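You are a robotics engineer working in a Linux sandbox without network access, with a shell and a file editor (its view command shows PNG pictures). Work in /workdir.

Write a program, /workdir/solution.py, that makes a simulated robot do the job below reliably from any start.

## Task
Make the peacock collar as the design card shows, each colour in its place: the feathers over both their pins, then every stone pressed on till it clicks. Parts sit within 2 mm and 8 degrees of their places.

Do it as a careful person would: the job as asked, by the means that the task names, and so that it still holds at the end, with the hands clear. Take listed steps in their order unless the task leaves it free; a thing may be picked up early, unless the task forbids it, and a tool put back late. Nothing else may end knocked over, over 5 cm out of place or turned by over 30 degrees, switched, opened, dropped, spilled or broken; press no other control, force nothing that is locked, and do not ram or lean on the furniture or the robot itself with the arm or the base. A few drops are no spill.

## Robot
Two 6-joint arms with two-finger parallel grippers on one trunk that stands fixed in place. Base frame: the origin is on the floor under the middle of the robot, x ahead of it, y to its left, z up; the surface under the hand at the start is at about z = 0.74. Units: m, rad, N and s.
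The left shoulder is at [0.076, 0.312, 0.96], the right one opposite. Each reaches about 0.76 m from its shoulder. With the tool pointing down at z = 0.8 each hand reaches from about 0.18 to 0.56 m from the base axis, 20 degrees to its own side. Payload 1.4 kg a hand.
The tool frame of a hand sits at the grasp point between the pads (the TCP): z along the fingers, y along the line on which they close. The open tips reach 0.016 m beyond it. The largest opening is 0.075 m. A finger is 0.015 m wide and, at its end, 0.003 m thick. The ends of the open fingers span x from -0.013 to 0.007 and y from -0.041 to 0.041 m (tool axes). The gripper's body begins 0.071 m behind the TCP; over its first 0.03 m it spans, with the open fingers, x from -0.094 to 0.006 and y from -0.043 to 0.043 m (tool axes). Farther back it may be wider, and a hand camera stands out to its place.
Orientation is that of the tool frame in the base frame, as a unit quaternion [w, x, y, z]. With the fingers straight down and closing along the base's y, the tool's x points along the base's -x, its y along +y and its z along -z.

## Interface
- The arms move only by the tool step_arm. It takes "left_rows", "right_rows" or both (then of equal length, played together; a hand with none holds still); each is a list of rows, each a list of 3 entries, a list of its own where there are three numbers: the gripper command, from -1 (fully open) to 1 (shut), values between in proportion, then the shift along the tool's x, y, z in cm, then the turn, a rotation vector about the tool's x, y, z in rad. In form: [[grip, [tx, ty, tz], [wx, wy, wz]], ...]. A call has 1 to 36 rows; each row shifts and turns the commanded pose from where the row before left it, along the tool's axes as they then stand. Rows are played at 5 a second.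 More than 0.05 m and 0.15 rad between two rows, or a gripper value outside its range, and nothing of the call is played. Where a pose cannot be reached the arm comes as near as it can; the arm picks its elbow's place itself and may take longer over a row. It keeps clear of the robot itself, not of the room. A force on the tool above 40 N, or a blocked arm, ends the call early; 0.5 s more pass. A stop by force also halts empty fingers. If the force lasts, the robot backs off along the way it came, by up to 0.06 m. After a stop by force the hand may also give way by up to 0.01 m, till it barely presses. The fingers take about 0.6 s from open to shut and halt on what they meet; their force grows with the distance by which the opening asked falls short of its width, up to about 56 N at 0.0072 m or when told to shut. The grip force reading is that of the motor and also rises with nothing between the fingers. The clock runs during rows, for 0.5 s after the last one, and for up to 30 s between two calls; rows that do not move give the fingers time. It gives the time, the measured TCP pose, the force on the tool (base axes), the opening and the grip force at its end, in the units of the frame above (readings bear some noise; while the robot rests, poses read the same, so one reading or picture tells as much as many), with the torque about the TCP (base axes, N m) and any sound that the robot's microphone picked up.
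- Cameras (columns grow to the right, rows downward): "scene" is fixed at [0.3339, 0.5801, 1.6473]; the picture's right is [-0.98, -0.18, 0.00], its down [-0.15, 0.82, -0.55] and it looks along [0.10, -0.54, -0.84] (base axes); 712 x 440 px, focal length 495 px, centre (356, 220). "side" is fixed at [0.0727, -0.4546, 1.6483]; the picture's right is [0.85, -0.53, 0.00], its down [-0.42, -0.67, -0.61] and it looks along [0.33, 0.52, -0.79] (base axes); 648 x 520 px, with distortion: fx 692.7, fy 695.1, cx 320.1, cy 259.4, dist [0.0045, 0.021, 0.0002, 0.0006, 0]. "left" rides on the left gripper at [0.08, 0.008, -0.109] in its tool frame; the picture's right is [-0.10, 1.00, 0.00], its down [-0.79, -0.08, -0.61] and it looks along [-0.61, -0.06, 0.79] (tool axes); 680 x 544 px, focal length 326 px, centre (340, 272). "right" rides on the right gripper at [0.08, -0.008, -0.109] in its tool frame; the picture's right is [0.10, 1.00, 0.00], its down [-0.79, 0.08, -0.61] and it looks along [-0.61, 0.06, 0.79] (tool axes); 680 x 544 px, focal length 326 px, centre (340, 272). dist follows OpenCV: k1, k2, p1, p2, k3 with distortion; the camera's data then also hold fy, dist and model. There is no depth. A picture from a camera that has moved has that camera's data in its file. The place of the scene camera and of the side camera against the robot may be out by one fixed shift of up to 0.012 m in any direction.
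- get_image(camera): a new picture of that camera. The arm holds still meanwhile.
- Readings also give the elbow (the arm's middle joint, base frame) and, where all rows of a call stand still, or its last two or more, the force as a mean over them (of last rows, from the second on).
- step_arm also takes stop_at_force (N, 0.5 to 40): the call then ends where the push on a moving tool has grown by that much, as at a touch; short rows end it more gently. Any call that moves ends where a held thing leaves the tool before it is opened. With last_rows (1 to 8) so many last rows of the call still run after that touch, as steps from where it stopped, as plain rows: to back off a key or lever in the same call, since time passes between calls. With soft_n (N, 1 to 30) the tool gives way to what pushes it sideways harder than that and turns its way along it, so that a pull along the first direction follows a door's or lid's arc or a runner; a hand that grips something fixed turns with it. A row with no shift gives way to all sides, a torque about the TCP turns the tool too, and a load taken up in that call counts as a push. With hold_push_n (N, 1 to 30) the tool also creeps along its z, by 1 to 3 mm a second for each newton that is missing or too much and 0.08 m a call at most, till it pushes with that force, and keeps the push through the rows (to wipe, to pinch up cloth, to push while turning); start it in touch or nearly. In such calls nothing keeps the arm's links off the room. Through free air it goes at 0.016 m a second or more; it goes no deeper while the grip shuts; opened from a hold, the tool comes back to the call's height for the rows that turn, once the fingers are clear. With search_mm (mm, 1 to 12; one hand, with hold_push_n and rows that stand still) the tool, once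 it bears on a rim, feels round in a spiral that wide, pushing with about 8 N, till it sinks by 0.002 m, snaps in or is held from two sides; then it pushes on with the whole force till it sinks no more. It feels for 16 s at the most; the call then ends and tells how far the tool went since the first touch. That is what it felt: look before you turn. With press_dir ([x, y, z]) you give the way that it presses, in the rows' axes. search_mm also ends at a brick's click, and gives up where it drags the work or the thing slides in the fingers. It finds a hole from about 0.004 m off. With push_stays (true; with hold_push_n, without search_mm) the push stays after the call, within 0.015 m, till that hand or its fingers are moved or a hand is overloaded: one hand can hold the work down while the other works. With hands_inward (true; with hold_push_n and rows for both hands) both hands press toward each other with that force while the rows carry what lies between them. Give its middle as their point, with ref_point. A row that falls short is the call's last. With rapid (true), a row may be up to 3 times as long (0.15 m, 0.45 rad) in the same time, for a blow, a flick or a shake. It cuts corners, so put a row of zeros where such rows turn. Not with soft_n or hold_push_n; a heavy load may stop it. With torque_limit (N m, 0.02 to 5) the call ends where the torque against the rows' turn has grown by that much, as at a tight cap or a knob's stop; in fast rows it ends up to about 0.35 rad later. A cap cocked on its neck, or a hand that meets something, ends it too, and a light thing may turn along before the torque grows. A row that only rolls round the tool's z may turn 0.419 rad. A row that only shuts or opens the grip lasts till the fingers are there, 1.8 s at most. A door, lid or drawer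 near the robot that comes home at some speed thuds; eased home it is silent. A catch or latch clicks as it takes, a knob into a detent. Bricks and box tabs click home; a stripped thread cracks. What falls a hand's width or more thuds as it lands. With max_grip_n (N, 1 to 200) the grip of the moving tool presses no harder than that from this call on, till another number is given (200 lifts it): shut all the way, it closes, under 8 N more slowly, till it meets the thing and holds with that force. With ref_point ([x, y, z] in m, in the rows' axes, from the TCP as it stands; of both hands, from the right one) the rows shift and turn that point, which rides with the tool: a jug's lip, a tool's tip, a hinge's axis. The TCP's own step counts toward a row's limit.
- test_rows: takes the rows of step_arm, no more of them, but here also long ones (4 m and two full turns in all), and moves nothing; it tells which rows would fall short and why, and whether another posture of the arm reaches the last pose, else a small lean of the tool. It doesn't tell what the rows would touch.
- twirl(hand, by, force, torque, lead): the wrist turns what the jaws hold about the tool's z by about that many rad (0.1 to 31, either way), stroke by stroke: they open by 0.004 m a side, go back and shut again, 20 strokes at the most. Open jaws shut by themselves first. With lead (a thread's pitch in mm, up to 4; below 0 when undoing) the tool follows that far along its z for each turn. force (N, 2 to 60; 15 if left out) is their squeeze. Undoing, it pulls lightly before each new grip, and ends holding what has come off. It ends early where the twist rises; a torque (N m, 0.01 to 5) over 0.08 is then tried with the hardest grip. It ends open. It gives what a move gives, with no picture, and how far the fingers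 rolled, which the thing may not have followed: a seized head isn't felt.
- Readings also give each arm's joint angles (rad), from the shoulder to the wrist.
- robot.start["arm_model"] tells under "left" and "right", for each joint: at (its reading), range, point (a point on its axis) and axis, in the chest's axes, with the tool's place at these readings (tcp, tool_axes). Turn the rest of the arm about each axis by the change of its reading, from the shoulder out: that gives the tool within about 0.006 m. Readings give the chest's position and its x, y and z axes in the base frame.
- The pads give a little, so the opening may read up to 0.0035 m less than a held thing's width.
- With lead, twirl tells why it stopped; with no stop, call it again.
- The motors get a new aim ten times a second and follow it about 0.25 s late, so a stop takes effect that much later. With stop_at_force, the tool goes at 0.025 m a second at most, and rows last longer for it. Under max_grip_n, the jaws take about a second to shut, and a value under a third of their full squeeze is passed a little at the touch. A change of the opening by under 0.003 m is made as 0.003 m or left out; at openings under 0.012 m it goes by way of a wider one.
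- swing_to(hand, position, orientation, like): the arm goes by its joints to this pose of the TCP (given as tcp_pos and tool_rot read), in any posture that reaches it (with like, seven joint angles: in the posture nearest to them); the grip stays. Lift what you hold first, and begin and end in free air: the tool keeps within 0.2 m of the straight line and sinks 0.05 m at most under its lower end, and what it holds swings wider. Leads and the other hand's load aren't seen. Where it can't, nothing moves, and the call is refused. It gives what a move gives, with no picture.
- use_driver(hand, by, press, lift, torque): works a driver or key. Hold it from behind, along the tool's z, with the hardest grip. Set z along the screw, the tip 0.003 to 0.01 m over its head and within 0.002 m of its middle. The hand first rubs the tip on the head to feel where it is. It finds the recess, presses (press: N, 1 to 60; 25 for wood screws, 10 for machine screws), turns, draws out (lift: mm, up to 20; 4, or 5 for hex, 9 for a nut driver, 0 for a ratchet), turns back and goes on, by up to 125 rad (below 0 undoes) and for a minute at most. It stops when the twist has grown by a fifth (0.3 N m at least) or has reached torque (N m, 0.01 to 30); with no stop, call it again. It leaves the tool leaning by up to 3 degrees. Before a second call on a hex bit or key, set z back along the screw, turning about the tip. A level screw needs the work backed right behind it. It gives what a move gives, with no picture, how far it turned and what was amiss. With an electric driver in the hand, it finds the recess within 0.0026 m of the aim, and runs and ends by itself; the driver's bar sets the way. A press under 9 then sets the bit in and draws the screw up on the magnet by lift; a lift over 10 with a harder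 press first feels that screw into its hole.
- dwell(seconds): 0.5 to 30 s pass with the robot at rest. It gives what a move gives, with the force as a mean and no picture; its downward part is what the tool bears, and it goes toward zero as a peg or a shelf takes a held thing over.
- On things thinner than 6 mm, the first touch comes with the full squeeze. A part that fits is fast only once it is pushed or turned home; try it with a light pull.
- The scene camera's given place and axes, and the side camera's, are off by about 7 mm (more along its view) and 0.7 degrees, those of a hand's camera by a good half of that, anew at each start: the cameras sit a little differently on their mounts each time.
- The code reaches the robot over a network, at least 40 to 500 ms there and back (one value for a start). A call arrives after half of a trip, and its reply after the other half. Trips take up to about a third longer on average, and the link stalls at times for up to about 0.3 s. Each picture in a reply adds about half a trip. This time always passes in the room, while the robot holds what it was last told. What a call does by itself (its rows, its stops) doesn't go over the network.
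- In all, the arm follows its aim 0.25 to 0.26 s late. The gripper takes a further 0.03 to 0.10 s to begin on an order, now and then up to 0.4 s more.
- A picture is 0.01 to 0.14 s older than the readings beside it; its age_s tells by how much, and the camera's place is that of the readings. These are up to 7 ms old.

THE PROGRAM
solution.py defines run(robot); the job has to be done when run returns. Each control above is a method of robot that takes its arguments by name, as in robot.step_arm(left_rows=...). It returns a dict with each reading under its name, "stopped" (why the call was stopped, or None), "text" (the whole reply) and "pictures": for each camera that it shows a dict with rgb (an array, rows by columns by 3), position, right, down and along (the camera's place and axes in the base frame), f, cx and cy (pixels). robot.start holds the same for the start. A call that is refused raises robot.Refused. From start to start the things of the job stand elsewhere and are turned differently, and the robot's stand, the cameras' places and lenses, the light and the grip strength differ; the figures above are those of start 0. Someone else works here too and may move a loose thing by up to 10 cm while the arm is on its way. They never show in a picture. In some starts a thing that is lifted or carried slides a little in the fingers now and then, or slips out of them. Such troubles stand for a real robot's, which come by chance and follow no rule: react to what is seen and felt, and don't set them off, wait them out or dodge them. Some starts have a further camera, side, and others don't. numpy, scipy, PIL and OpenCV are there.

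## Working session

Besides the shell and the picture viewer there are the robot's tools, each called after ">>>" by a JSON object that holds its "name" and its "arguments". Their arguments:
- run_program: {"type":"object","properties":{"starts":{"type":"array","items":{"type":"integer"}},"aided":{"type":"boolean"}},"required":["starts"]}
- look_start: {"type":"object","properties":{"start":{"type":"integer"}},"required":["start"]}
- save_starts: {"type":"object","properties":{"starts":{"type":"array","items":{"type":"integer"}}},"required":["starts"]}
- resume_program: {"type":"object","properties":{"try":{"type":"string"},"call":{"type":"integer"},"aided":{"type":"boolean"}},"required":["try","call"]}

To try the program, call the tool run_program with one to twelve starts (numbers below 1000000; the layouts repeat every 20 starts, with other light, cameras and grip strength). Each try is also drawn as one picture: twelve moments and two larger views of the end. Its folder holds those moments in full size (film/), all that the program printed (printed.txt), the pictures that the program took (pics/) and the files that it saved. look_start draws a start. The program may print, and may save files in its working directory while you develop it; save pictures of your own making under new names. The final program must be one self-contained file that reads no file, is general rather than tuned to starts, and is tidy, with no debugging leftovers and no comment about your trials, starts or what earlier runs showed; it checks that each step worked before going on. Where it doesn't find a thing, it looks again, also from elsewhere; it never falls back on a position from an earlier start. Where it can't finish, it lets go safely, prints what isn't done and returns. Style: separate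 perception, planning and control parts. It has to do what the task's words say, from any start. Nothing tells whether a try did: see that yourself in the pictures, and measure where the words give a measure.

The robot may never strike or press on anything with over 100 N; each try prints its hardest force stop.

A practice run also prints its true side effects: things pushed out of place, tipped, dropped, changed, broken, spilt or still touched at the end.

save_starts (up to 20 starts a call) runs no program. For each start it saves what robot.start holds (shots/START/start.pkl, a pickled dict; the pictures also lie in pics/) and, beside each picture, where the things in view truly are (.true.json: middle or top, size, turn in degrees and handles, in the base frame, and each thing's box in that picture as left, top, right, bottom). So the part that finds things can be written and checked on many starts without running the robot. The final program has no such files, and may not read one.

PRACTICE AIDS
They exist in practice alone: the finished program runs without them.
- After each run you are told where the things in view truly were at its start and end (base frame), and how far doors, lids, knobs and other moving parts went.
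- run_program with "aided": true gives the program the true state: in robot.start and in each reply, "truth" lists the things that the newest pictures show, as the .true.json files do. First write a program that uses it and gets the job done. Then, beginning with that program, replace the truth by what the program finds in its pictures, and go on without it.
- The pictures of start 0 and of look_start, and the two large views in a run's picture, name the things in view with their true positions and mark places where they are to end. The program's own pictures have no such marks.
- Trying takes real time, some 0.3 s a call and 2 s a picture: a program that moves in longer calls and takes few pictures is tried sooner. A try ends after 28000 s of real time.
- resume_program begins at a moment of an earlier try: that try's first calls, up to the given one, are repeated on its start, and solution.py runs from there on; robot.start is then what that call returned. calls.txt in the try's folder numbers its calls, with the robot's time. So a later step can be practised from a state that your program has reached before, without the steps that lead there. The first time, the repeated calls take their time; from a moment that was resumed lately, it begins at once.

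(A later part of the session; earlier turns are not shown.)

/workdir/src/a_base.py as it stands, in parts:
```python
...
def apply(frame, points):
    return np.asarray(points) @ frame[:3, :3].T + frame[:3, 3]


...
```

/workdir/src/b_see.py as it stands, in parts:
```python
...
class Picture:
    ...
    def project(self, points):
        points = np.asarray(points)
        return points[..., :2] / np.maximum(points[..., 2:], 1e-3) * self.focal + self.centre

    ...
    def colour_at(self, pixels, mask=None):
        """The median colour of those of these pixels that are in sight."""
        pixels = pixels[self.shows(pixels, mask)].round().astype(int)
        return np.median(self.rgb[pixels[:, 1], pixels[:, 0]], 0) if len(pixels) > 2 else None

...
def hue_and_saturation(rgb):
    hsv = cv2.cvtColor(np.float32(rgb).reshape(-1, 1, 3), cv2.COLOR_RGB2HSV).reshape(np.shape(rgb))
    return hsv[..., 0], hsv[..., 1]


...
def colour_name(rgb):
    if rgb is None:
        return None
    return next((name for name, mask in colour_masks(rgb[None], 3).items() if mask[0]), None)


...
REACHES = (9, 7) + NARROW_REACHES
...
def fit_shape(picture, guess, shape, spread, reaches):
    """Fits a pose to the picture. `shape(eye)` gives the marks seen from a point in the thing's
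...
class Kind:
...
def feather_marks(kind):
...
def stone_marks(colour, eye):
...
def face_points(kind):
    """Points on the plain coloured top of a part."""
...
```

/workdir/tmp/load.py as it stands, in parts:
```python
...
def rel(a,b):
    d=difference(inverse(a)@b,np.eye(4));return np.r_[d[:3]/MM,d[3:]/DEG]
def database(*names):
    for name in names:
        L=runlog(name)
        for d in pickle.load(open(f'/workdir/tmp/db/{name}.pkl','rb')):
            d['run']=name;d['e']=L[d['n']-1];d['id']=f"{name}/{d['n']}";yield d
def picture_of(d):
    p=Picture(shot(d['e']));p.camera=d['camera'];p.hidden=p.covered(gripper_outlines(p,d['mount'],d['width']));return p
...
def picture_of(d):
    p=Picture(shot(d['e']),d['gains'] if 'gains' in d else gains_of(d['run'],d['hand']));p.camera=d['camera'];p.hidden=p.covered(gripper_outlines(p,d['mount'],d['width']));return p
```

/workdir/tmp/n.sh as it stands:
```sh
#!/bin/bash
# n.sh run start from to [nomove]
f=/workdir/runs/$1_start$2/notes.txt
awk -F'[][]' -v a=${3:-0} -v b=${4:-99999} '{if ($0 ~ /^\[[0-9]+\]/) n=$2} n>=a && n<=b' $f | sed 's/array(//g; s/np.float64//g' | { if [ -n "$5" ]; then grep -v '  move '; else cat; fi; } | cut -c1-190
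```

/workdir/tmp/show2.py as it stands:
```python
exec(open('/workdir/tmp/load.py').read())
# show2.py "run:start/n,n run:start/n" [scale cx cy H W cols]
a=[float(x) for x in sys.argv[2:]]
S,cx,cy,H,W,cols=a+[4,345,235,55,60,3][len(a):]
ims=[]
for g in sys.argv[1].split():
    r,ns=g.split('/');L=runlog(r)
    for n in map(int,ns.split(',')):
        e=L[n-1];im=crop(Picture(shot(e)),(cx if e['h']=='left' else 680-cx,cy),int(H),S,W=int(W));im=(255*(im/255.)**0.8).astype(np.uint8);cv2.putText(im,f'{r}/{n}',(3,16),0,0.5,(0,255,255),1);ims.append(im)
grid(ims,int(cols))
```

```bash
cd /workdir; tmp/n.sh 018 32 26 38 | cut -c1-200; tmp/n.sh 018 28 330 400 | cut -c1-200; python3 tmp/show2.py "018:32/32,150 018:28/336,369" 1 340 272 272 340 2
```

```text
[26]   collar 0.99 208 [-1.7  2.7 -4.7  0.3  0.2 -0.1]
[26]     green feather 1.0 92 [554.2 169.3 753.7   0.   -0.1   2.8]
[26]     green feather 1.0 92 [551.8 220.3 753.9   0.1  -0.2   2.8]
[26]     teal feather 1.0 92 [546.8 325.3 754.2  -0.   -0.1   2.7]
[26]     purple feather 1.0 92 [549.  274.2 754.4   0.1  -0.1   2.9]
[26]     blue stone 0.98 58 [467.8 168.  752.2   0.1   0.1   0. ]
[26]     green stone 0.98 51 [466.5 218.6 749.7  -0.   -0.2   0. ]
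[26]     orange stone 0.93 26 [461.8 262.8 756.9   0.4  -0.1   0. ]
[27]   move left dq [-2.1  1.6  2.7 -5.8 -2.4 -4.7] dx [ 0.8  0.4 -1.3] lag [  3.8  15.1   7.3 -10.9   7.7   5.9] F 1.1
[28]   collar 0.99 385 [-2.1 -0.8 -0.5  0.1 -0.  -0.1]
[28]     orange stone 1.0 38 [407.  260.  757.9   0.2  -0.2  -0. ]
[28]     green feather 1.0 92 [554.4 169.4 753.5   0.1  -0.1   2.7]
[28]     green feather 1.0 92 [552.2 220.4 753.4   0.1  -0.2   2.8]
[28]     teal feather 1.0 92 [547.3 325.4 753.5  -0.1  -0.    2.7]
[28]     blue stone 1.0 38 [413.6 165.2 749.7   0.1  -0.   -0. ]
[28]     green stone 0.98 58 [469.  218.8 746.1  -0.1  -0.2  -0. ]
[28]     teal stone 0.98 58 [437.7 314.4 748.8  -0.3   0.2  -0. ]
[28]     blue stone 0.97 57 [469.5 167.8 749.8   0.2   0.3   0. ]
[28]     purple feather 0.89 63 [550.2 274.5 753.    0.8  -0.6  -3.3]
[28]     orange stone 0.8 47 [463.3 263.6 753.7   0.2  -0.5  -0. ]
[28] == left purple feather on ray 1 try 1 from [550.2 274.5 753. ]
[29]   move left dq [ 1.   0.7  1.6 -1.8  4.5 -1.4] dx [-0.3  0.3 -0.6] lag [  4.1  14.9   7.  -10.2   8.    6.5] F 0.5
[30]     orange stone 1.0 19 [459.7 264.9 756.1   0.1   0.   -0. ]
[30]     green feather 1.0 92 [553.  170.  751.9   0.3   0.    3. ]
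[30]     green feather 1.0 92 [550.3 221.2 752.5   0.2   0.1   3. ]
[30]     teal feather 1.0 92 [544.9 326.2 753.5   0.3   0.1   2.9]
[30]     purple feather 1.0 92 [547.3 275.3 753.1   0.2   0.1   3. ]
[30]     green stone 0.87 46 [462.7 220.  754.1   0.3   0.1  -0. ]
[31]   move left dq [-1.7 -0.2 -6.1  2.3 -2.8 -3.3] dx [1.8 0.4 1.6] lag [ 4.  14.8  6.8 -9.9  7.5  6.7] F 1.3
[32]   part gone
[33]    -> False
[33] == left purple feather on ray 1 try 2 from [547.3 275.3 753.1]
[34]   move left dq [ 2.3  0.  -0.4 -4.2  2.2 -0.3] dx [ 1.1 -0.8  0.4] lag [  4.2  14.8   7.5 -10.2   7.8   7.1] F 0.9
[35]     orange stone 1.0 16 [460.1 263.7 755.6   0.    0.1  -0. ]
[35]     green feather 1.0 92 [552.6 169.4 752.3   0.3   0.    2.8]
[35]     green feather 1.0 92 [550.2 220.4 752.7   0.2   0.    2.9]
[35]     green stone 1.0 30 [462.7 219.1 754.1  -0.    0.3  -0. ]
[35]     teal feather 1.0 92 [544.9 325.3 753.8   0.3   0.1   2.8]
[35]     purple feather 1.0 92 [547.3 274.4 753.4   0.2   0.1   2.8]
[36]   move left dq [ 1.   1.  -5.3  3.9  1.3 -1.2] dx [ 0.9 -0.3  0.7] lag [ 3.9 14.8  7.6 -9.7  7.6  7.1] F 1.5
[37]   part gone
[38]    -> False
[38] == left purple feather on ray 1 try 3 from [547.3 274.4 753.4]
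[332]    -> True
[332] == left teal stone on the band's right stud try 1 from [345.2 254.2 754.7]
[333]   move left dq [ 3.5  4.5 -1.2 -0.   2.1  3.8] dx [-0.3 -0.8 -0.9] lag [ 4.1 15.   5.2 -6.3 11.6 10.1] F 1.3
[334]     teal stone 1.0 59 [347.4 255.  754.4   0.2  -0.4  -0. ]
[335]   move left dq [-1.1  8.3  2.4 -2.7  1.   0.7] dx [-1.8  0.7 -2.4] lag [ 3.6 14.4  5.4 -6.3 11.3  9.6] F 1.6
[336]   part gone
[337]    -> False
[337] == left teal stone on the band's right stud try 2 from [347.  255.  754.6]
[338]   move left dq [-1.1  8.1 -5.   1.5  2.  -1.3] dx [ 0.6  0.6 -1. ] lag [ 3.8 13.4  5.1 -6.  11.2  9.5] F 1.2
[339]     teal stone 1.0 59 [347.3 255.  754.3   0.2  -0.3  -0. ]
[340]   move left dq [-1.9  1.2 -0.2  7.7 -1.4 -2.2] dx [-1.8  0.7 -0.9] lag [ 3.9 12.4  5.7 -6.1 10.9  9.7] F 0.6
[341]   before grip 1.0 59 [-2.3  0.9 -0.6] [ 0.9 -0.4 -0.2  0.1 -1.4  0. ]
[342]   move left dq [-3.6 -1.   3.3 -0.1 -5.3 -4. ] dx [-1.2  0.5 -0.4] lag [ 4.1 12.3  5.7 -7.1 11.1  9.9] F 0.7
[343]   part gone
[344]    -> False
[344] == left teal stone on the band's right stud try 3 from [347.7 254.5 754.4]
[345]   move left dq [ 1.1  3.1  0.3  0.6  0.5 -4. ] dx [-0.7  0.1 -0.9] lag [ 4.1 12.3  5.7 -7.1 11.1  9.9] F 1.4
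[346]     teal stone 1.0 59 [347.9 255.  754.5   0.2  -0.5  -0. ]
[347]   move left dq [ 4.3 -0.8  1.6  3.1  4.1  2.6] dx [-1.4 -0.5 -0.4] lag [ 4.  11.9  5.7 -7.2 11.  10.4] F 0.8
[348]   part gone
[349]    -> False
[349] == left teal stone on the band's right stud try 4 from [347.9 255.  754.6]
[350]   move left dq [-0.7  6.  -0.9 -0.4 -2.9 -1.4] dx [-0.5 -0.2 -1.3] lag [ 3.5 12.   5.5 -7.6 10.5 10.1] F 1.6
[351]     teal stone 1.0 59 [347.5 254.8 754.1   0.2  -0.6  -0. ]
[352]   move left dq [ 1.3 -2.5  2.8  1.4 -2.  -2.9] dx [-1.1 -0.4 -0. ] lag [ 3.5 11.2  5.6 -7.5 10.9 10.3] F 0.5
[353]   before grip 0.95 56 [-3.2  0.2  0.2] [ 2.5 -0.7 -0.1  0.3 -1.   0. ]
[354]   move left dq [-3.7  6.7 -5.9  2.9 -1.3 -5. ] dx [ 0.9  1.  -0.8] lag [ 3.4 11.5  5.2 -7.7 11.1 10.6] F 1.1
[355]   part gone
[356]    -> False
[356] == left teal stone on the band's right stud try 5 from [349.4 253.9 754.4]
[357]   move left dq [-4.5  2.9 -1.1  1.7 -4.7 -6.3] dx [-0.2  0.8 -0.7] lag [ 3.4 11.5  5.2 -7.7 11.1 10.6] F 0.8
[358]     teal stone 1.0 59 [347.2 255.  754.    0.2  -0.4  -0. ]
[359]   move left dq [-3.6  4.6 -4.2  4.2 -0.7 -4.6] dx [ 0.2  1.1 -0.7] lag [ 3.9 11.2  5.4 -7.9 11.7 11.4] F 1.6
[360]   part gone
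[361]    -> False
[361] == left teal stone on the band's right stud try 6 from [346.6 255.2 754.4]
[362]   move left dq [ 1.4 -1.2  0.4 -0.9  1.3  2.4] dx [ 0.1 -0.3  0.3] lag [ 4.4 10.6  5.9 -8.4 11.8 12. ] F 1.6
[363]     teal stone 1.0 59 [347.6 254.7 754.2   0.4  -0.4  -0. ]
[364]   move left dq [-1.1  2.4 -7.9  8.3 -4.9 -0.6] dx [ 1.1 -0.6  0.3] lag [ 4.2 10.7  5.8 -8.3 11.7 11.7] F 0.4
[365]   before grip 0.9 53 [-0.8  0.   0.3] [ 2.3 -0.4  0.1  0.1 -0.9  0. ]
[366]   width 0.0152 53.6 [ 1.2  0.  -0.2  0.   0.   0. ] pitch 0.55 elbow 2.66
[368]   move left dq [ 0.8 -1.   2.7  7.3 -0.6 -1. ] dx [-1.8  1.4 -0.9] lag [ 4.4 10.4  6.8 -9.3 12.3 11.8] F 4.3
[369]   held (0.95, 41, [ 0.2, -0.1, -0.1, -0. , -1.9,  0. ])) (0.98, 42, [ 0.5, -0.1, -0.1, -0. , -3.5, -0. ]))
[369]   no collar
[369]   collar 0.97 108 [ 0.3  2.3 -3.5 -0.   0.3  0.3]
[370]   move left dq [  0.8 -13.6   7.5  -6.6   4.2   5.2] dx [ 1.2 -1.5  5.9] lag [  4.3  10.6   6.5 -10.2  12.3  11.9] F 0.7
[371]   held (0.57, 25, [ 0.1, -0.1,  0.1,  0. , -2.4,  0. ])) (0.77, 33, [ 0.8,  0. ,  0.2, -0. , -6.2, -0. ]))
[371]   collar 0.96 92 [-1.3 -1.1  0.2 -0.4  0.  -0.1]
[371]   PART-SLOT [ 2.8  2.   4.1  0.4 -4.7  0.4] lead [0. 0.]
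[371] INTERRUPTED the left hand does not reach [ 0.4 -0.2  0.8]
[373]   move left dq [ 0.7 -3.2 -4.1  7.1  2.4  2.6] dx [ 0.7 -0.   1.2] lag [  4.3  10.6   6.5 -10.2  12.3  11.9] F 3.8
[377]   move left dq [  2.  -13.1   7.5  -7.4  -4.1  -0.8] dx [-1.  -2.   4.9] lag [  4.3  10.6   6.5 -10.2  12.3  11.9] F 1.2
[378]   collar 0.99 136 [-1.3 -1.   3.5 -0.1  0.2 -0.1]
[378]    -> False
[378] == left teal stone on the band's right stud try 7 from [349.5 254.  754.5]
[379]   move left dq [1.7 4.3 2.6 0.3 2.8 5.5] dx [-1.8  0.  -1.8] lag [ 4.  11.6  5.6 -9.3 12.9 12. ] F 1.3
[380]     teal stone 1.0 59 [347.  254.6 753.7   0.3  -0.3  -0. ]
[381]   move left dq [-4.1 -2.3 -0.2  4.4  0.5 -0.7] dx [-0.3  1.4  0.3] lag [ 3.8 11.   5.2 -9.4 12.5 11.3] F 1.1
[382]   before grip 0.97 57 [-1.8  1.6  0. ] [ 1.6 -0.3  0.3  0.2 -0.9  0. ]
[383]   width 0.015 53.9 [2.1 0.  0.1 0.  0.  0. ] pitch 0.55 elbow 2.67
[385]   move left dq [ 0.3 -4.4 -0.2 -2.1 -0.3  3.4] dx [ 0.5 -1.2  2.7] lag [ 4.3 11.3  5.3 -9.9 12.4 11.4] F 1.5
[386]   held (0.77, 30, [-0.1, -0. , -0.2,  0. , -1.5,  0. ])) (0.85, 33, [ 0.2,  0. ,  0.1,  0. , -5.4,  0. ]))
[386]   collar 0.95 103 [-0.4  1.1 -2.8 -0.2  0.3  0.1]
[387]   move left dq [ -1.9 -16.   14.8  -7.8  -3.3   2.8] dx [ 0.7 -0.2  5. ] lag [ 4.3 11.9  5.3 -9.6 12.5 11. ] F 0.7
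[388]   held (0.69, 27, [-0.8,  0. ,  0. ,  0. , -2.2, -0. ])) (0.87, 34, [-0.1, -0. ,  0.2, -0. , -5.4, -0. ]))
[388]   collar 0.96 90 [-0.2 -0.   0.2 -0.3  0.  -0.2]
[388]   PART-SLOT [ 0.9  0.8  3.4 -0.1 -4.2  0.4] lead [0. 0.]
[388] INTERRUPTED the left hand does not reach [ 0.4 -0.2  0.8]
[390]   move left dq [ -1.3 -10.6   0.7  10.9  -1.1   2.2] dx [-0.9  0.2  1.9] lag [ 4.3 11.9  5.3 -9.6 12.5 11. ] F 4.8
[394]   move left dq [  2.  -13.1  14.6 -11.5  -3.5   2. ] dx [-1.3 -1.1  3. ] lag [ 4.3 11.9  5.3 -9.6 12.5 11. ] F 1.0
[395]   collar 0.97 142 [-0.4 -0.9  3.7 -0.2  0.1 -0.1]
[395]     teal stone 0.85 22 [351.5 -58.8 751.2 -10.9   7.5  -0. ]
[395]    -> False
[395] == left teal stone on the band's right stud try 8 from [348.4 -61.5 753.8]
[396]   move left dq [-0.7 -3.1 -1.7  8.2  1.4  5.2] dx [-0.2  0.7  1. ] lag [ 4.  12.9  4.3 -8.6 12.9 10.7] F 0.8
[397]    -> False
[397] == inspect
[398]   move left dq [-0.3 -2.5 -2.4 -0.6 -5.   1.3] dx [-0.1 -1.3  1.8] lag [ 4.1 13.2  4.5 -9.6 12.7 10.1] F 1.4
[399]   collar 0.98 302 [ 1.5 -1.1  0.2 -0.1  0.1 -0.4]
[399]   sits? purple feather on ray 1 ((0.93), 54, [-0.1,  0.4,  0. ,  0.2,  0.3,  1. ]))
[399]   sits? green feather on ray 2 ((0.95), 61, [-0.2, -0.6,  0.4,  0.1, -0.2, -0.1]))
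[399]   sits? teal feather on ray 3 ((1.0), 69, [ 0.3,  0. , -0. ,  0.6, -0.2, -0.8]))
[399]   sits? green feather on ray 4 ((0.99), 72, [-0.4, -0.3,  0.8,  0.5,  0.2,  0.3]))
[399]   sits? large blue feather on ray 5 ((1.0), 62, [-0.1,  0. ,  0.2,  0.6,  0.3,  0.1]))
[399]   sits? green feather on ray 6 ((1.0), 74, [ 0. , -0. ,  0.1, -0.6, -0.2,  0.9]))
[399]   sits? teal feather on ray 7 ((0.98), 65, [-0.2, -0.1,  0.1, -0.4, -0.7,  1.1]))
[399]   sits? green feather on ray 8 ((0.95), 58, [-0.1,  0.3,  0.5, -0.4, -0.4,  1.2]))
[399]   sits? purple feather on ray 9 ((0.92), 48, [-0.4, -0.3, -0.1,  0.6,  0.2,  0.3]))
[399]   sits? orange stone on ray 1 ((0.93), 55, [-1.6,  3.2, -1.9,  0.4,  0.1,  0. ]))
[399]   sits? blue stone on ray 2 ((1.0), 59, [-0.3,  1.5, -0.4, -0.6, -0. , -0. ]))
[399]   sits? orange stone on ray 3 ((0.81), 48, [ 0.2,  1.9, -1.7,  0.7, -0.3, -0. ]))
[399]   sits? blue stone on ray 4 ((0.98), 58, [ 0. ,  0.1,  0.5,  0.1, -0.2,  0. ]))
[399]   sits? green stone on ray 5 ((0.97), 57, [ 0.7,  0. , -0.9, -0.1,  0.6,  0. ]))
[399]   sits? blue stone on ray 6 ((0.98), 58, [ 0.1, -0.2,  0.2, -0.2, -0. , -0. ]))
[399]   sits? orange stone on ray 7 ((0.95), 56, [ 0.1, -1.6, -1.4, -0.8, -0.2,  0. ]))
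[399]   sits? blue stone on ray 8 ((1.0), 59, [-0.8, -3.3, -2.2,  0. ,  0.2,  0. ]))
[399]   sits? orange stone on ray 9 ((0.98), 58, [-2.6, -4.8, -3.2, -0.5,  0.3, -0. ]))
[399]   sits? teal stone on the band's left stud ((0.81), 48, [ 3.5,  0.7, -1.7, -0. ,  0.6, -0. ]))
[400]   move left dq [ 1.8 12.1 -9.5  2.7  5.1 -1. ] dx [ 0.9  1.6 -0.4] lag [ 4.2 13.6  4.8 -9.6 13.4  9.9] F 1.6
```

View /workdir/tmp/a.png

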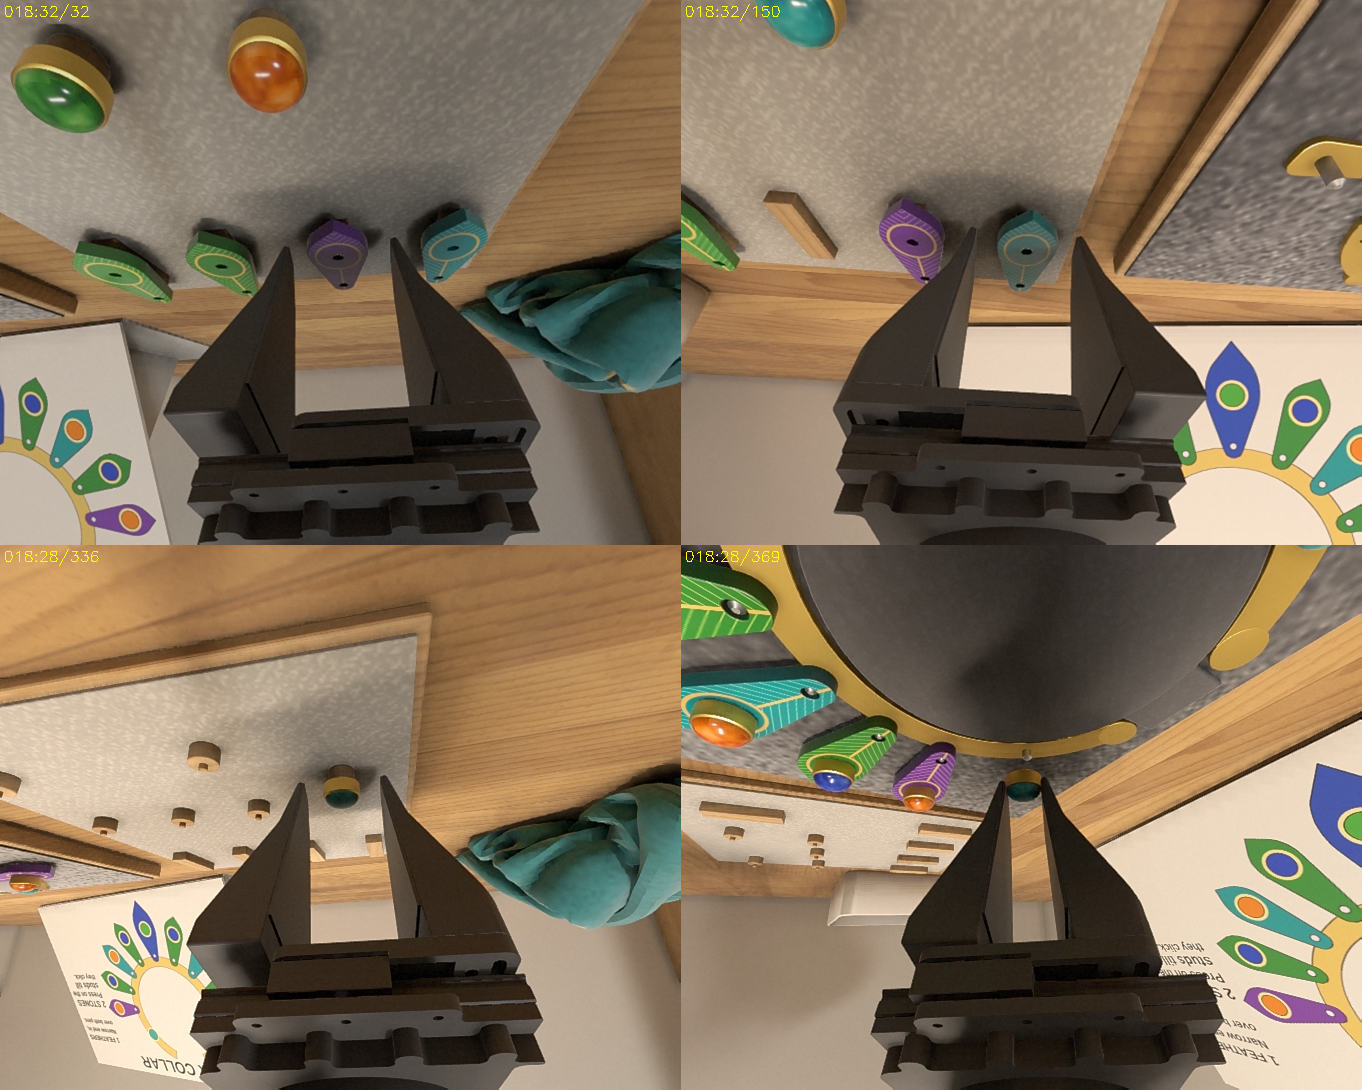

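```bash
cd /workdir; grep "==\|teal stone" runs/018_start28/notes.txt | cut -c1-120 | head -70; cat tmp/replay2.py
```

```text
[13] card ['purple feather', 'green feather', 'teal feather', 'green feather', 'large blue feather', 'green feather', 't
[15]     teal stone 1.0 38 [ 351.1 -388.2  748.    -0.1    0.2    0.2]
[17]     teal stone 0.98 58 [ 353.3 -388.   748.9   -0.2    0.6    0. ]
[28]     teal stone 1.0 59 [347.8 254.2 751.1  -0.5   0.4   0.1]
[30]     teal stone 0.98 58 [349.9 255.1 750.4  -0.2   0.5  -0.1]
[30] == left purple feather on ray 1 try 1 from [454.1 201.1 756. ]
[45] == left green feather on ray 2 try 1 from [447.8 147.5 752.3]
[62] == left teal feather on ray 3 try 1 from [456.1 252.3 753.4]
[81] == left green feather on ray 4 try 1 from [444.1  96.9 752.3]
[95] == right large blue feather on ray 5 try 1 from [ 295.5 -341.9  753.8]
[97]     teal stone 0.86 37 [ 408.1 -325.2  766.6    2.8   -3.6    0.1]
[108] == right green feather on ray 6 try 1 from [ 441.4 -427.2  753.1]
[121] == right teal feather on ray 7 try 1 from [ 430.1 -323.2  754.4]
[134] == right green feather on ray 8 try 1 from [ 443.2 -478.8  755.2]
[136]     teal stone 1.0 45 [ 348.1 -390.5  757.4   -0.3    0.8    0. ]
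[147] == right purple feather on ray 9 try 1 from [ 434.2 -375.   754.7]
[160] == inspect
[162] == right blue stone on ray 6 try 1 from [ 293.7 -393.1  754.2]
[164]     teal stone 1.0 28 [ 346.4 -388.8  756.3   -0.2    0.4   -0. ]
[178] == right orange stone on ray 7 try 1 from [ 301.2 -489.2  755.4]
[180]     teal stone 1.0 59 [ 347.  -389.6  755.3   -0.5    0.8   -0. ]
[194] == right blue stone on ray 8 try 1 from [ 350.9 -434.3  755.5]
[196]     teal stone 1.0 59 [ 347.4 -388.7  755.2   -0.4    1.     0. ]
[210] == right orange stone on ray 9 try 1 from [ 355.5 -483.7  755.7]
[212]     teal stone 1.0 59 [ 346.4 -389.5  756.4   -0.8    0.5    0. ]
[229] == right teal stone on the band's left stud try 1 from [ 408.1 -325.2  766.6]
[231]     teal stone 1.0 59 [ 347.2 -387.2  756.8    0.1    0.    -0.1]
[233]     teal stone 1.0 59 [ 348.7 -389.1  754.    -0.1    0.8    0. ]
[250] == left orange stone on ray 1 try 1 from [364.4 204.7 757.1]
[252]     teal stone 0.98 58 [345.3 253.  754.5  -0.3   0.5  -0.1]
[266] == left blue stone on ray 2 try 1 from [358.2 107.2 754.4]
[282] == left orange stone on ray 3 try 1 from [310.4 206.5 758.9]
[284]     teal stone 1.0 59 [346.7 253.2 754.6  -0.1   0.7   0. ]
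[300] == left blue stone on ray 4 try 1 from [304.1 110.9 754.6]
[316] == left green stone on ray 5 try 1 from [365.3 154.9 754.7]
[318]     teal stone 1.0 59 [344.6 253.7 756.1   0.1   0.4   0. ]
[332] == left teal stone on the band's right stud try 1 from [345.2 254.2 754.7]
[334]     teal stone 1.0 59 [347.4 255.  754.4   0.2  -0.4  -0. ]
[337] == left teal stone on the band's right stud try 2 from [347.  255.  754.6]
[339]     teal stone 1.0 59 [347.3 255.  754.3   0.2  -0.3  -0. ]
[344] == left teal stone on the band's right stud try 3 from [347.7 254.5 754.4]
[346]     teal stone 1.0 59 [347.9 255.  754.5   0.2  -0.5  -0. ]
[349] == left teal stone on the band's right stud try 4 from [347.9 255.  754.6]
[351]     teal stone 1.0 59 [347.5 254.8 754.1   0.2  -0.6  -0. ]
[356] == left teal stone on the band's right stud try 5 from [349.4 253.9 754.4]
[358]     teal stone 1.0 59 [347.2 255.  754.    0.2  -0.4  -0. ]
[361] == left teal stone on the band's right stud try 6 from [346.6 255.2 754.4]
[363]     teal stone 1.0 59 [347.6 254.7 754.2   0.4  -0.4  -0. ]
[378] == left teal stone on the band's right stud try 7 from [349.5 254.  754.5]
[380]     teal stone 1.0 59 [347.  254.6 753.7   0.3  -0.3  -0. ]
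[395]     teal stone 0.85 22 [351.5 -58.8 751.2 -10.9   7.5  -0. ]
[395] == left teal stone on the band's right stud try 8 from [348.4 -61.5 753.8]
[397] == inspect
[399]   sits? teal stone on the band's left stud (np.float64(0.81), 48, array([ 3.5,  0.7, -1.7, -0. ,  0.6, -0. ]))
# replay.py run:start -> tmp/db/<run>_<start>.pkl : the arguments of all fits of that run
import sys,pickle,glob,os,cv2,numpy as np
name=sys.argv[1];d='/workdir/runs/'+name.replace(':','_start');start=int(name.split(':')[1])
L=pickle.load(open(d+'/log.pkl','rb'))
fs=sorted([f for f in glob.glob(d+'/pics/*.png') if not os.path.basename(f).startswith('000_')],key=lambda f:int(os.path.basename(f).split('_')[0]))
class R:
    start=pickle.load(open(d+'/start.pkl','rb'));i=0;k=0
    class Refused(Exception):pass
    def __getattr__(s,n):
        def call(**k):
            e=L[s.i];s.i+=1;assert e['name']==n,(s.i,n,e['name'])
            r=dict(e['r'])
            if n=='get_image': h=k['camera'];r['pictures']={h:dict(e['pic'][h],rgb=cv2.imread(fs[s.k])[:,:,::-1].copy())};s.k+=1
            return r
        return call
os.makedirs('/tmp/rp/'+name,exist_ok=True);os.chdir('/tmp/rp/'+name)
g={'__name__':'sol'};import types;m=types.ModuleType('sol');sys.modules['sol']=m;g=m.__dict__
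exec(compile(open(d+'/solution.py').read(),'sol','exec'),g)
robot=R();DB=[];J=[]
init=g['Job'].__init__
def i2(s,r): init(s,r);J.append(s)
g['Job'].__init__=i2
look=g['Arm'].look
def l2(s):
    p=look(s);j=J[0];t=lambda k:k and (k.name,k.colour,k.large)
    DB.append(dict(n=robot.i,hand=s.hand,camera=p.camera.copy(),mount=s.calibration.mount,width=s.width,collar=s.calibration.collar,held=t(j.setter and j.setter.held and j.setter.held.kind),gains=s.gains.copy(),by=sys._getframe(1).f_code.co_name,
      filled=[i for i,x in enumerate(j.bench.slots) if x.filled],design=[t(x.kind) for x in j.bench.slots],fits=[],collars=[]));return p
g['Arm'].look=l2
fp=g['fit_part']
def f2(picture,kind,guess,spread,*a,**k):
    f=fp(picture,kind,guess,spread,*a,**k)
    DB[-1]['fits'].append(dict(by=' '.join(sys._getframe(i).f_code.co_name for i in (1,2,3)),kind=(kind.name,kind.colour,kind.large),guess=guess,spread=spread,seen=f and f.seen,share=f and f.share));return f
g['fit_part']=f2
fc=g['fit_collar']
def c2(picture,guess,seated,rough=False):
    f=fc(picture,guess,seated,rough);DB[-1]['collars'].append(dict(guess=guess,rough=rough,seen=f and f.seen,share=f and f.share));return f
g['fit_collar']=c2
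g['run'](robot)
os.makedirs('/workdir/tmp/db',exist_ok=True);pickle.dump(DB,open('/workdir/tmp/db/'+name+'.pkl','wb'));print(name,robot.i,len(L))
```

```bash
cd /workdir; time (for s in 26 28 30 32 34 36; do python3 tmp/replay2.py 018:$s; done > /tmp/r1.txt 2>&1 & for s in 27 29 31 33 35 37; do python3 tmp/replay2.py 018:$s; done > /tmp/r2.txt 2>&1; wait); cat /tmp/r1.txt /tmp/r2.txt | cut -c1-100
cat > tmp/t32.py <<'E'
exec(open('/workdir/tmp/load.py').read())
for d in database('018:32','018:28'):
    if d['by']!='straddle': continue
    f=d['fits'][0]
    if f['seen'] is not None: continue
    p=picture_of(d);kind=Kind(*f['kind'])
    fit=fit_shape(p,f['guess'],lambda eye:feather_marks(kind) if kind.is_feather else stone_marks(kind.colour,eye),np.r_[f['spread'][:5],f['spread'][5] if kind.is_feather else 1e-5],REACHES)
    c=p.colour_at(p.project(apply(fit.seen,face_points(kind))))
    print(d['id'],kind,round(fit.share,2),fit.count,rel(f['guess'],fit.seen),c,hue_and_saturation(c[None]),colour_name(c),d['gains'])
E
python3 tmp/t32.py
```

```text
The collar is finished.
018:26 336 336
Stopped: a stone does not go on.
Not done: teal stone on the band's right stud
018:28 400 400
The collar is finished.
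018:30 370 370
Stopped: a feather does not go on.
Not done: purple feather on ray 1, teal feather on ray 7, orange stone on ray 1, blue stone on ray 2
018:32 231 231
The collar is finished.
018:34 351 351
The collar is finished.
018:36 345 345
The collar is finished.
018:27 357 357
The collar is finished.
018:29 345 345
The collar is finished.
018:31 351 351
The collar is finished.
018:33 350 350
The collar is finished.
018:35 464 464
The collar is finished.
018:37 345 345
018:32/32 purple feather 1.0 92 [ 1.26 -0.82  0.78  0.07 -0.36 -0.14] [45.78 37.11 40.17] (array([338.86], dtype=float32), array([0.19], dtype=float32)) None [1.02 1.   0.98]
018:32/37 purple feather 1.0 92 [ 0.34 -0.19 -0.3  -0.06 -0.17  0.09] [39.68 32.09 35.27] (array([334.9], dtype=float32), array([0.19], dtype=float32)) None [1.02 1.   0.98]
018:32/42 purple feather 0.98 90 [ 0.51  0.01  0.67  0.17 -0.16 -0.03] [41.71 34.1  36.25] (array([343.08], dtype=float32), array([0.18], dtype=float32)) None [1.02 1.   0.98]
018:32/47 purple feather 1.0 92 [ 0.23 -0.06  0.65  0.02 -0.19  0.11] [46.8  37.61 40.17] (array([343.32], dtype=float32), array([0.2], dtype=float32)) None [1.02 1.   0.98]
018:32/52 purple feather 1.0 92 [ 1.05 -0.01  0.9   0.13 -0.18 -0.  ] [39.68 32.09 35.27] (array([334.9], dtype=float32), array([0.19], dtype=float32)) None [1.02 1.   0.98]
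018:32/57 purple feather 0.99 91 [-0.04  0.28  0.06  0.12 -0.07  0.01] [39.68 32.09 34.29] (array([342.65], dtype=float32), array([0.19], dtype=float32)) None [1.02 1.   0.98]
018:32/62 purple feather 1.0 92 [ 0.32  0.3   0.46  0.1  -0.14  0.09] [44.77 37.11 40.17] (array([336.05], dtype=float32), array([0.17], dtype=float32)) None [1.02 1.   0.98]
018:32/67 purple feather 1.0 92 [ 0.44  0.37  0.41  0.13 -0.12  0.04] [40.19 33.1  35.27] (array([341.64], dtype=float32), array([0.18], dtype=float32)) None [1.02 1.   0.98]
018:32/150 teal feather 1.0 92 [-0.74 -0.48 -0.7  -0.11  0.15  0.03] [53.25 66.58 58.83] (array([145.1], dtype=float32), array([0.2], dtype=float32)) None [0.97 1.01 1.02]
018:32/155 teal feather 1.0 92 [ 0.34 -0.78 -0.04 -0.1  -0.17 -0.11] [47.44 60.02 54.73] (array([154.77], dtype=float32), array([0.21], dtype=float32)) None [0.97 1.01 1.02]
018:32/160 teal feather 1.0 92 [ 0.86  0.21  0.66 -0.02 -0.2   0.05] [54.22 67.59 59.34] (array([142.97], dtype=float32), array([0.2], dtype=float32)) None [0.97 1.01 1.02]
018:32/165 teal feather 1.0 92 [ 0.02  0.13  0.39 -0.1  -0.01  0.05] [53.73 65.07 56.27] (array([133.42], dtype=float32), array([0.17], dtype=float32)) None [0.97 1.01 1.02]
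018:32/170 teal feather 1.0 92 [ 0.7   1.09  0.32 -0.02 -0.15  0.12] [52.76 66.08 57.29] (array([140.4], dtype=float32), array([0.2], dtype=float32)) None [0.97 1.01 1.02]
018:32/175 teal feather 1.0 92 [ 0.58  0.41  0.07  0.04 -0.07 -0.03] [53.25 66.08 57.29] (array([138.91], dtype=float32), array([0.19], dtype=float32)) None [0.97 1.01 1.02]
018:32/180 teal feather 1.0 92 [ 0.2   1.02 -0.09 -0.09 -0.12  0.05] [52.76 66.58 60.36] (array([152.98], dtype=float32), array([0.21], dtype=float32)) None [0.97 1.01 1.02]
018:32/185 teal feather 1.0 92 [-0.2  -0.01 -0.24 -0.09  0.06 -0.09] [55.18 70.62 60.87] (array([142.11], dtype=float32), array([0.22], dtype=float32)) None [0.97 1.01 1.02]
018:28/336 teal stone 1.0 59 [ 1.76 -0.43 -0.37  0.08 -1.2   0.  ] [28.33 36.35 31.26] (array([141.93], dtype=float32), array([0.22], dtype=float32)) None [0.94 1.   1.06]
018:28/343 teal stone 1.0 59 [ 2.75 -0.31 -0.67 -0.2  -0.52 -0.  ] [26.44 34.86 30.2 ] (array([146.81], dtype=float32), array([0.24], dtype=float32)) None [0.94 1.   1.06]
018:28/348 teal stone 1.0 59 [ 1.14 -0.37 -0.09  0.17 -0.94  0.  ] [28.33 36.35 31.79] (array([145.89], dtype=float32), array([0.22], dtype=float32)) None [0.94 1.   1.06]
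018:28/355 teal stone 1.0 59 [-0.94  0.18  0.43  0.26 -0.25  0.  ] [37.3  46.81 40.27] (array([138.74], dtype=float32), array([0.2], dtype=float32)) None [0.94 1.   1.06]
018:28/360 teal stone 1.0 59 [ 1.04 -0.72  0.46  0.21 -0.91  0.  ] [31.63 40.34 34.44] (array([139.35], dtype=float32), array([0.22], dtype=float32)) None [0.94 1.   1.06]
real	2m10.983s
user	4m5.571s
sys	0m2.025s
```

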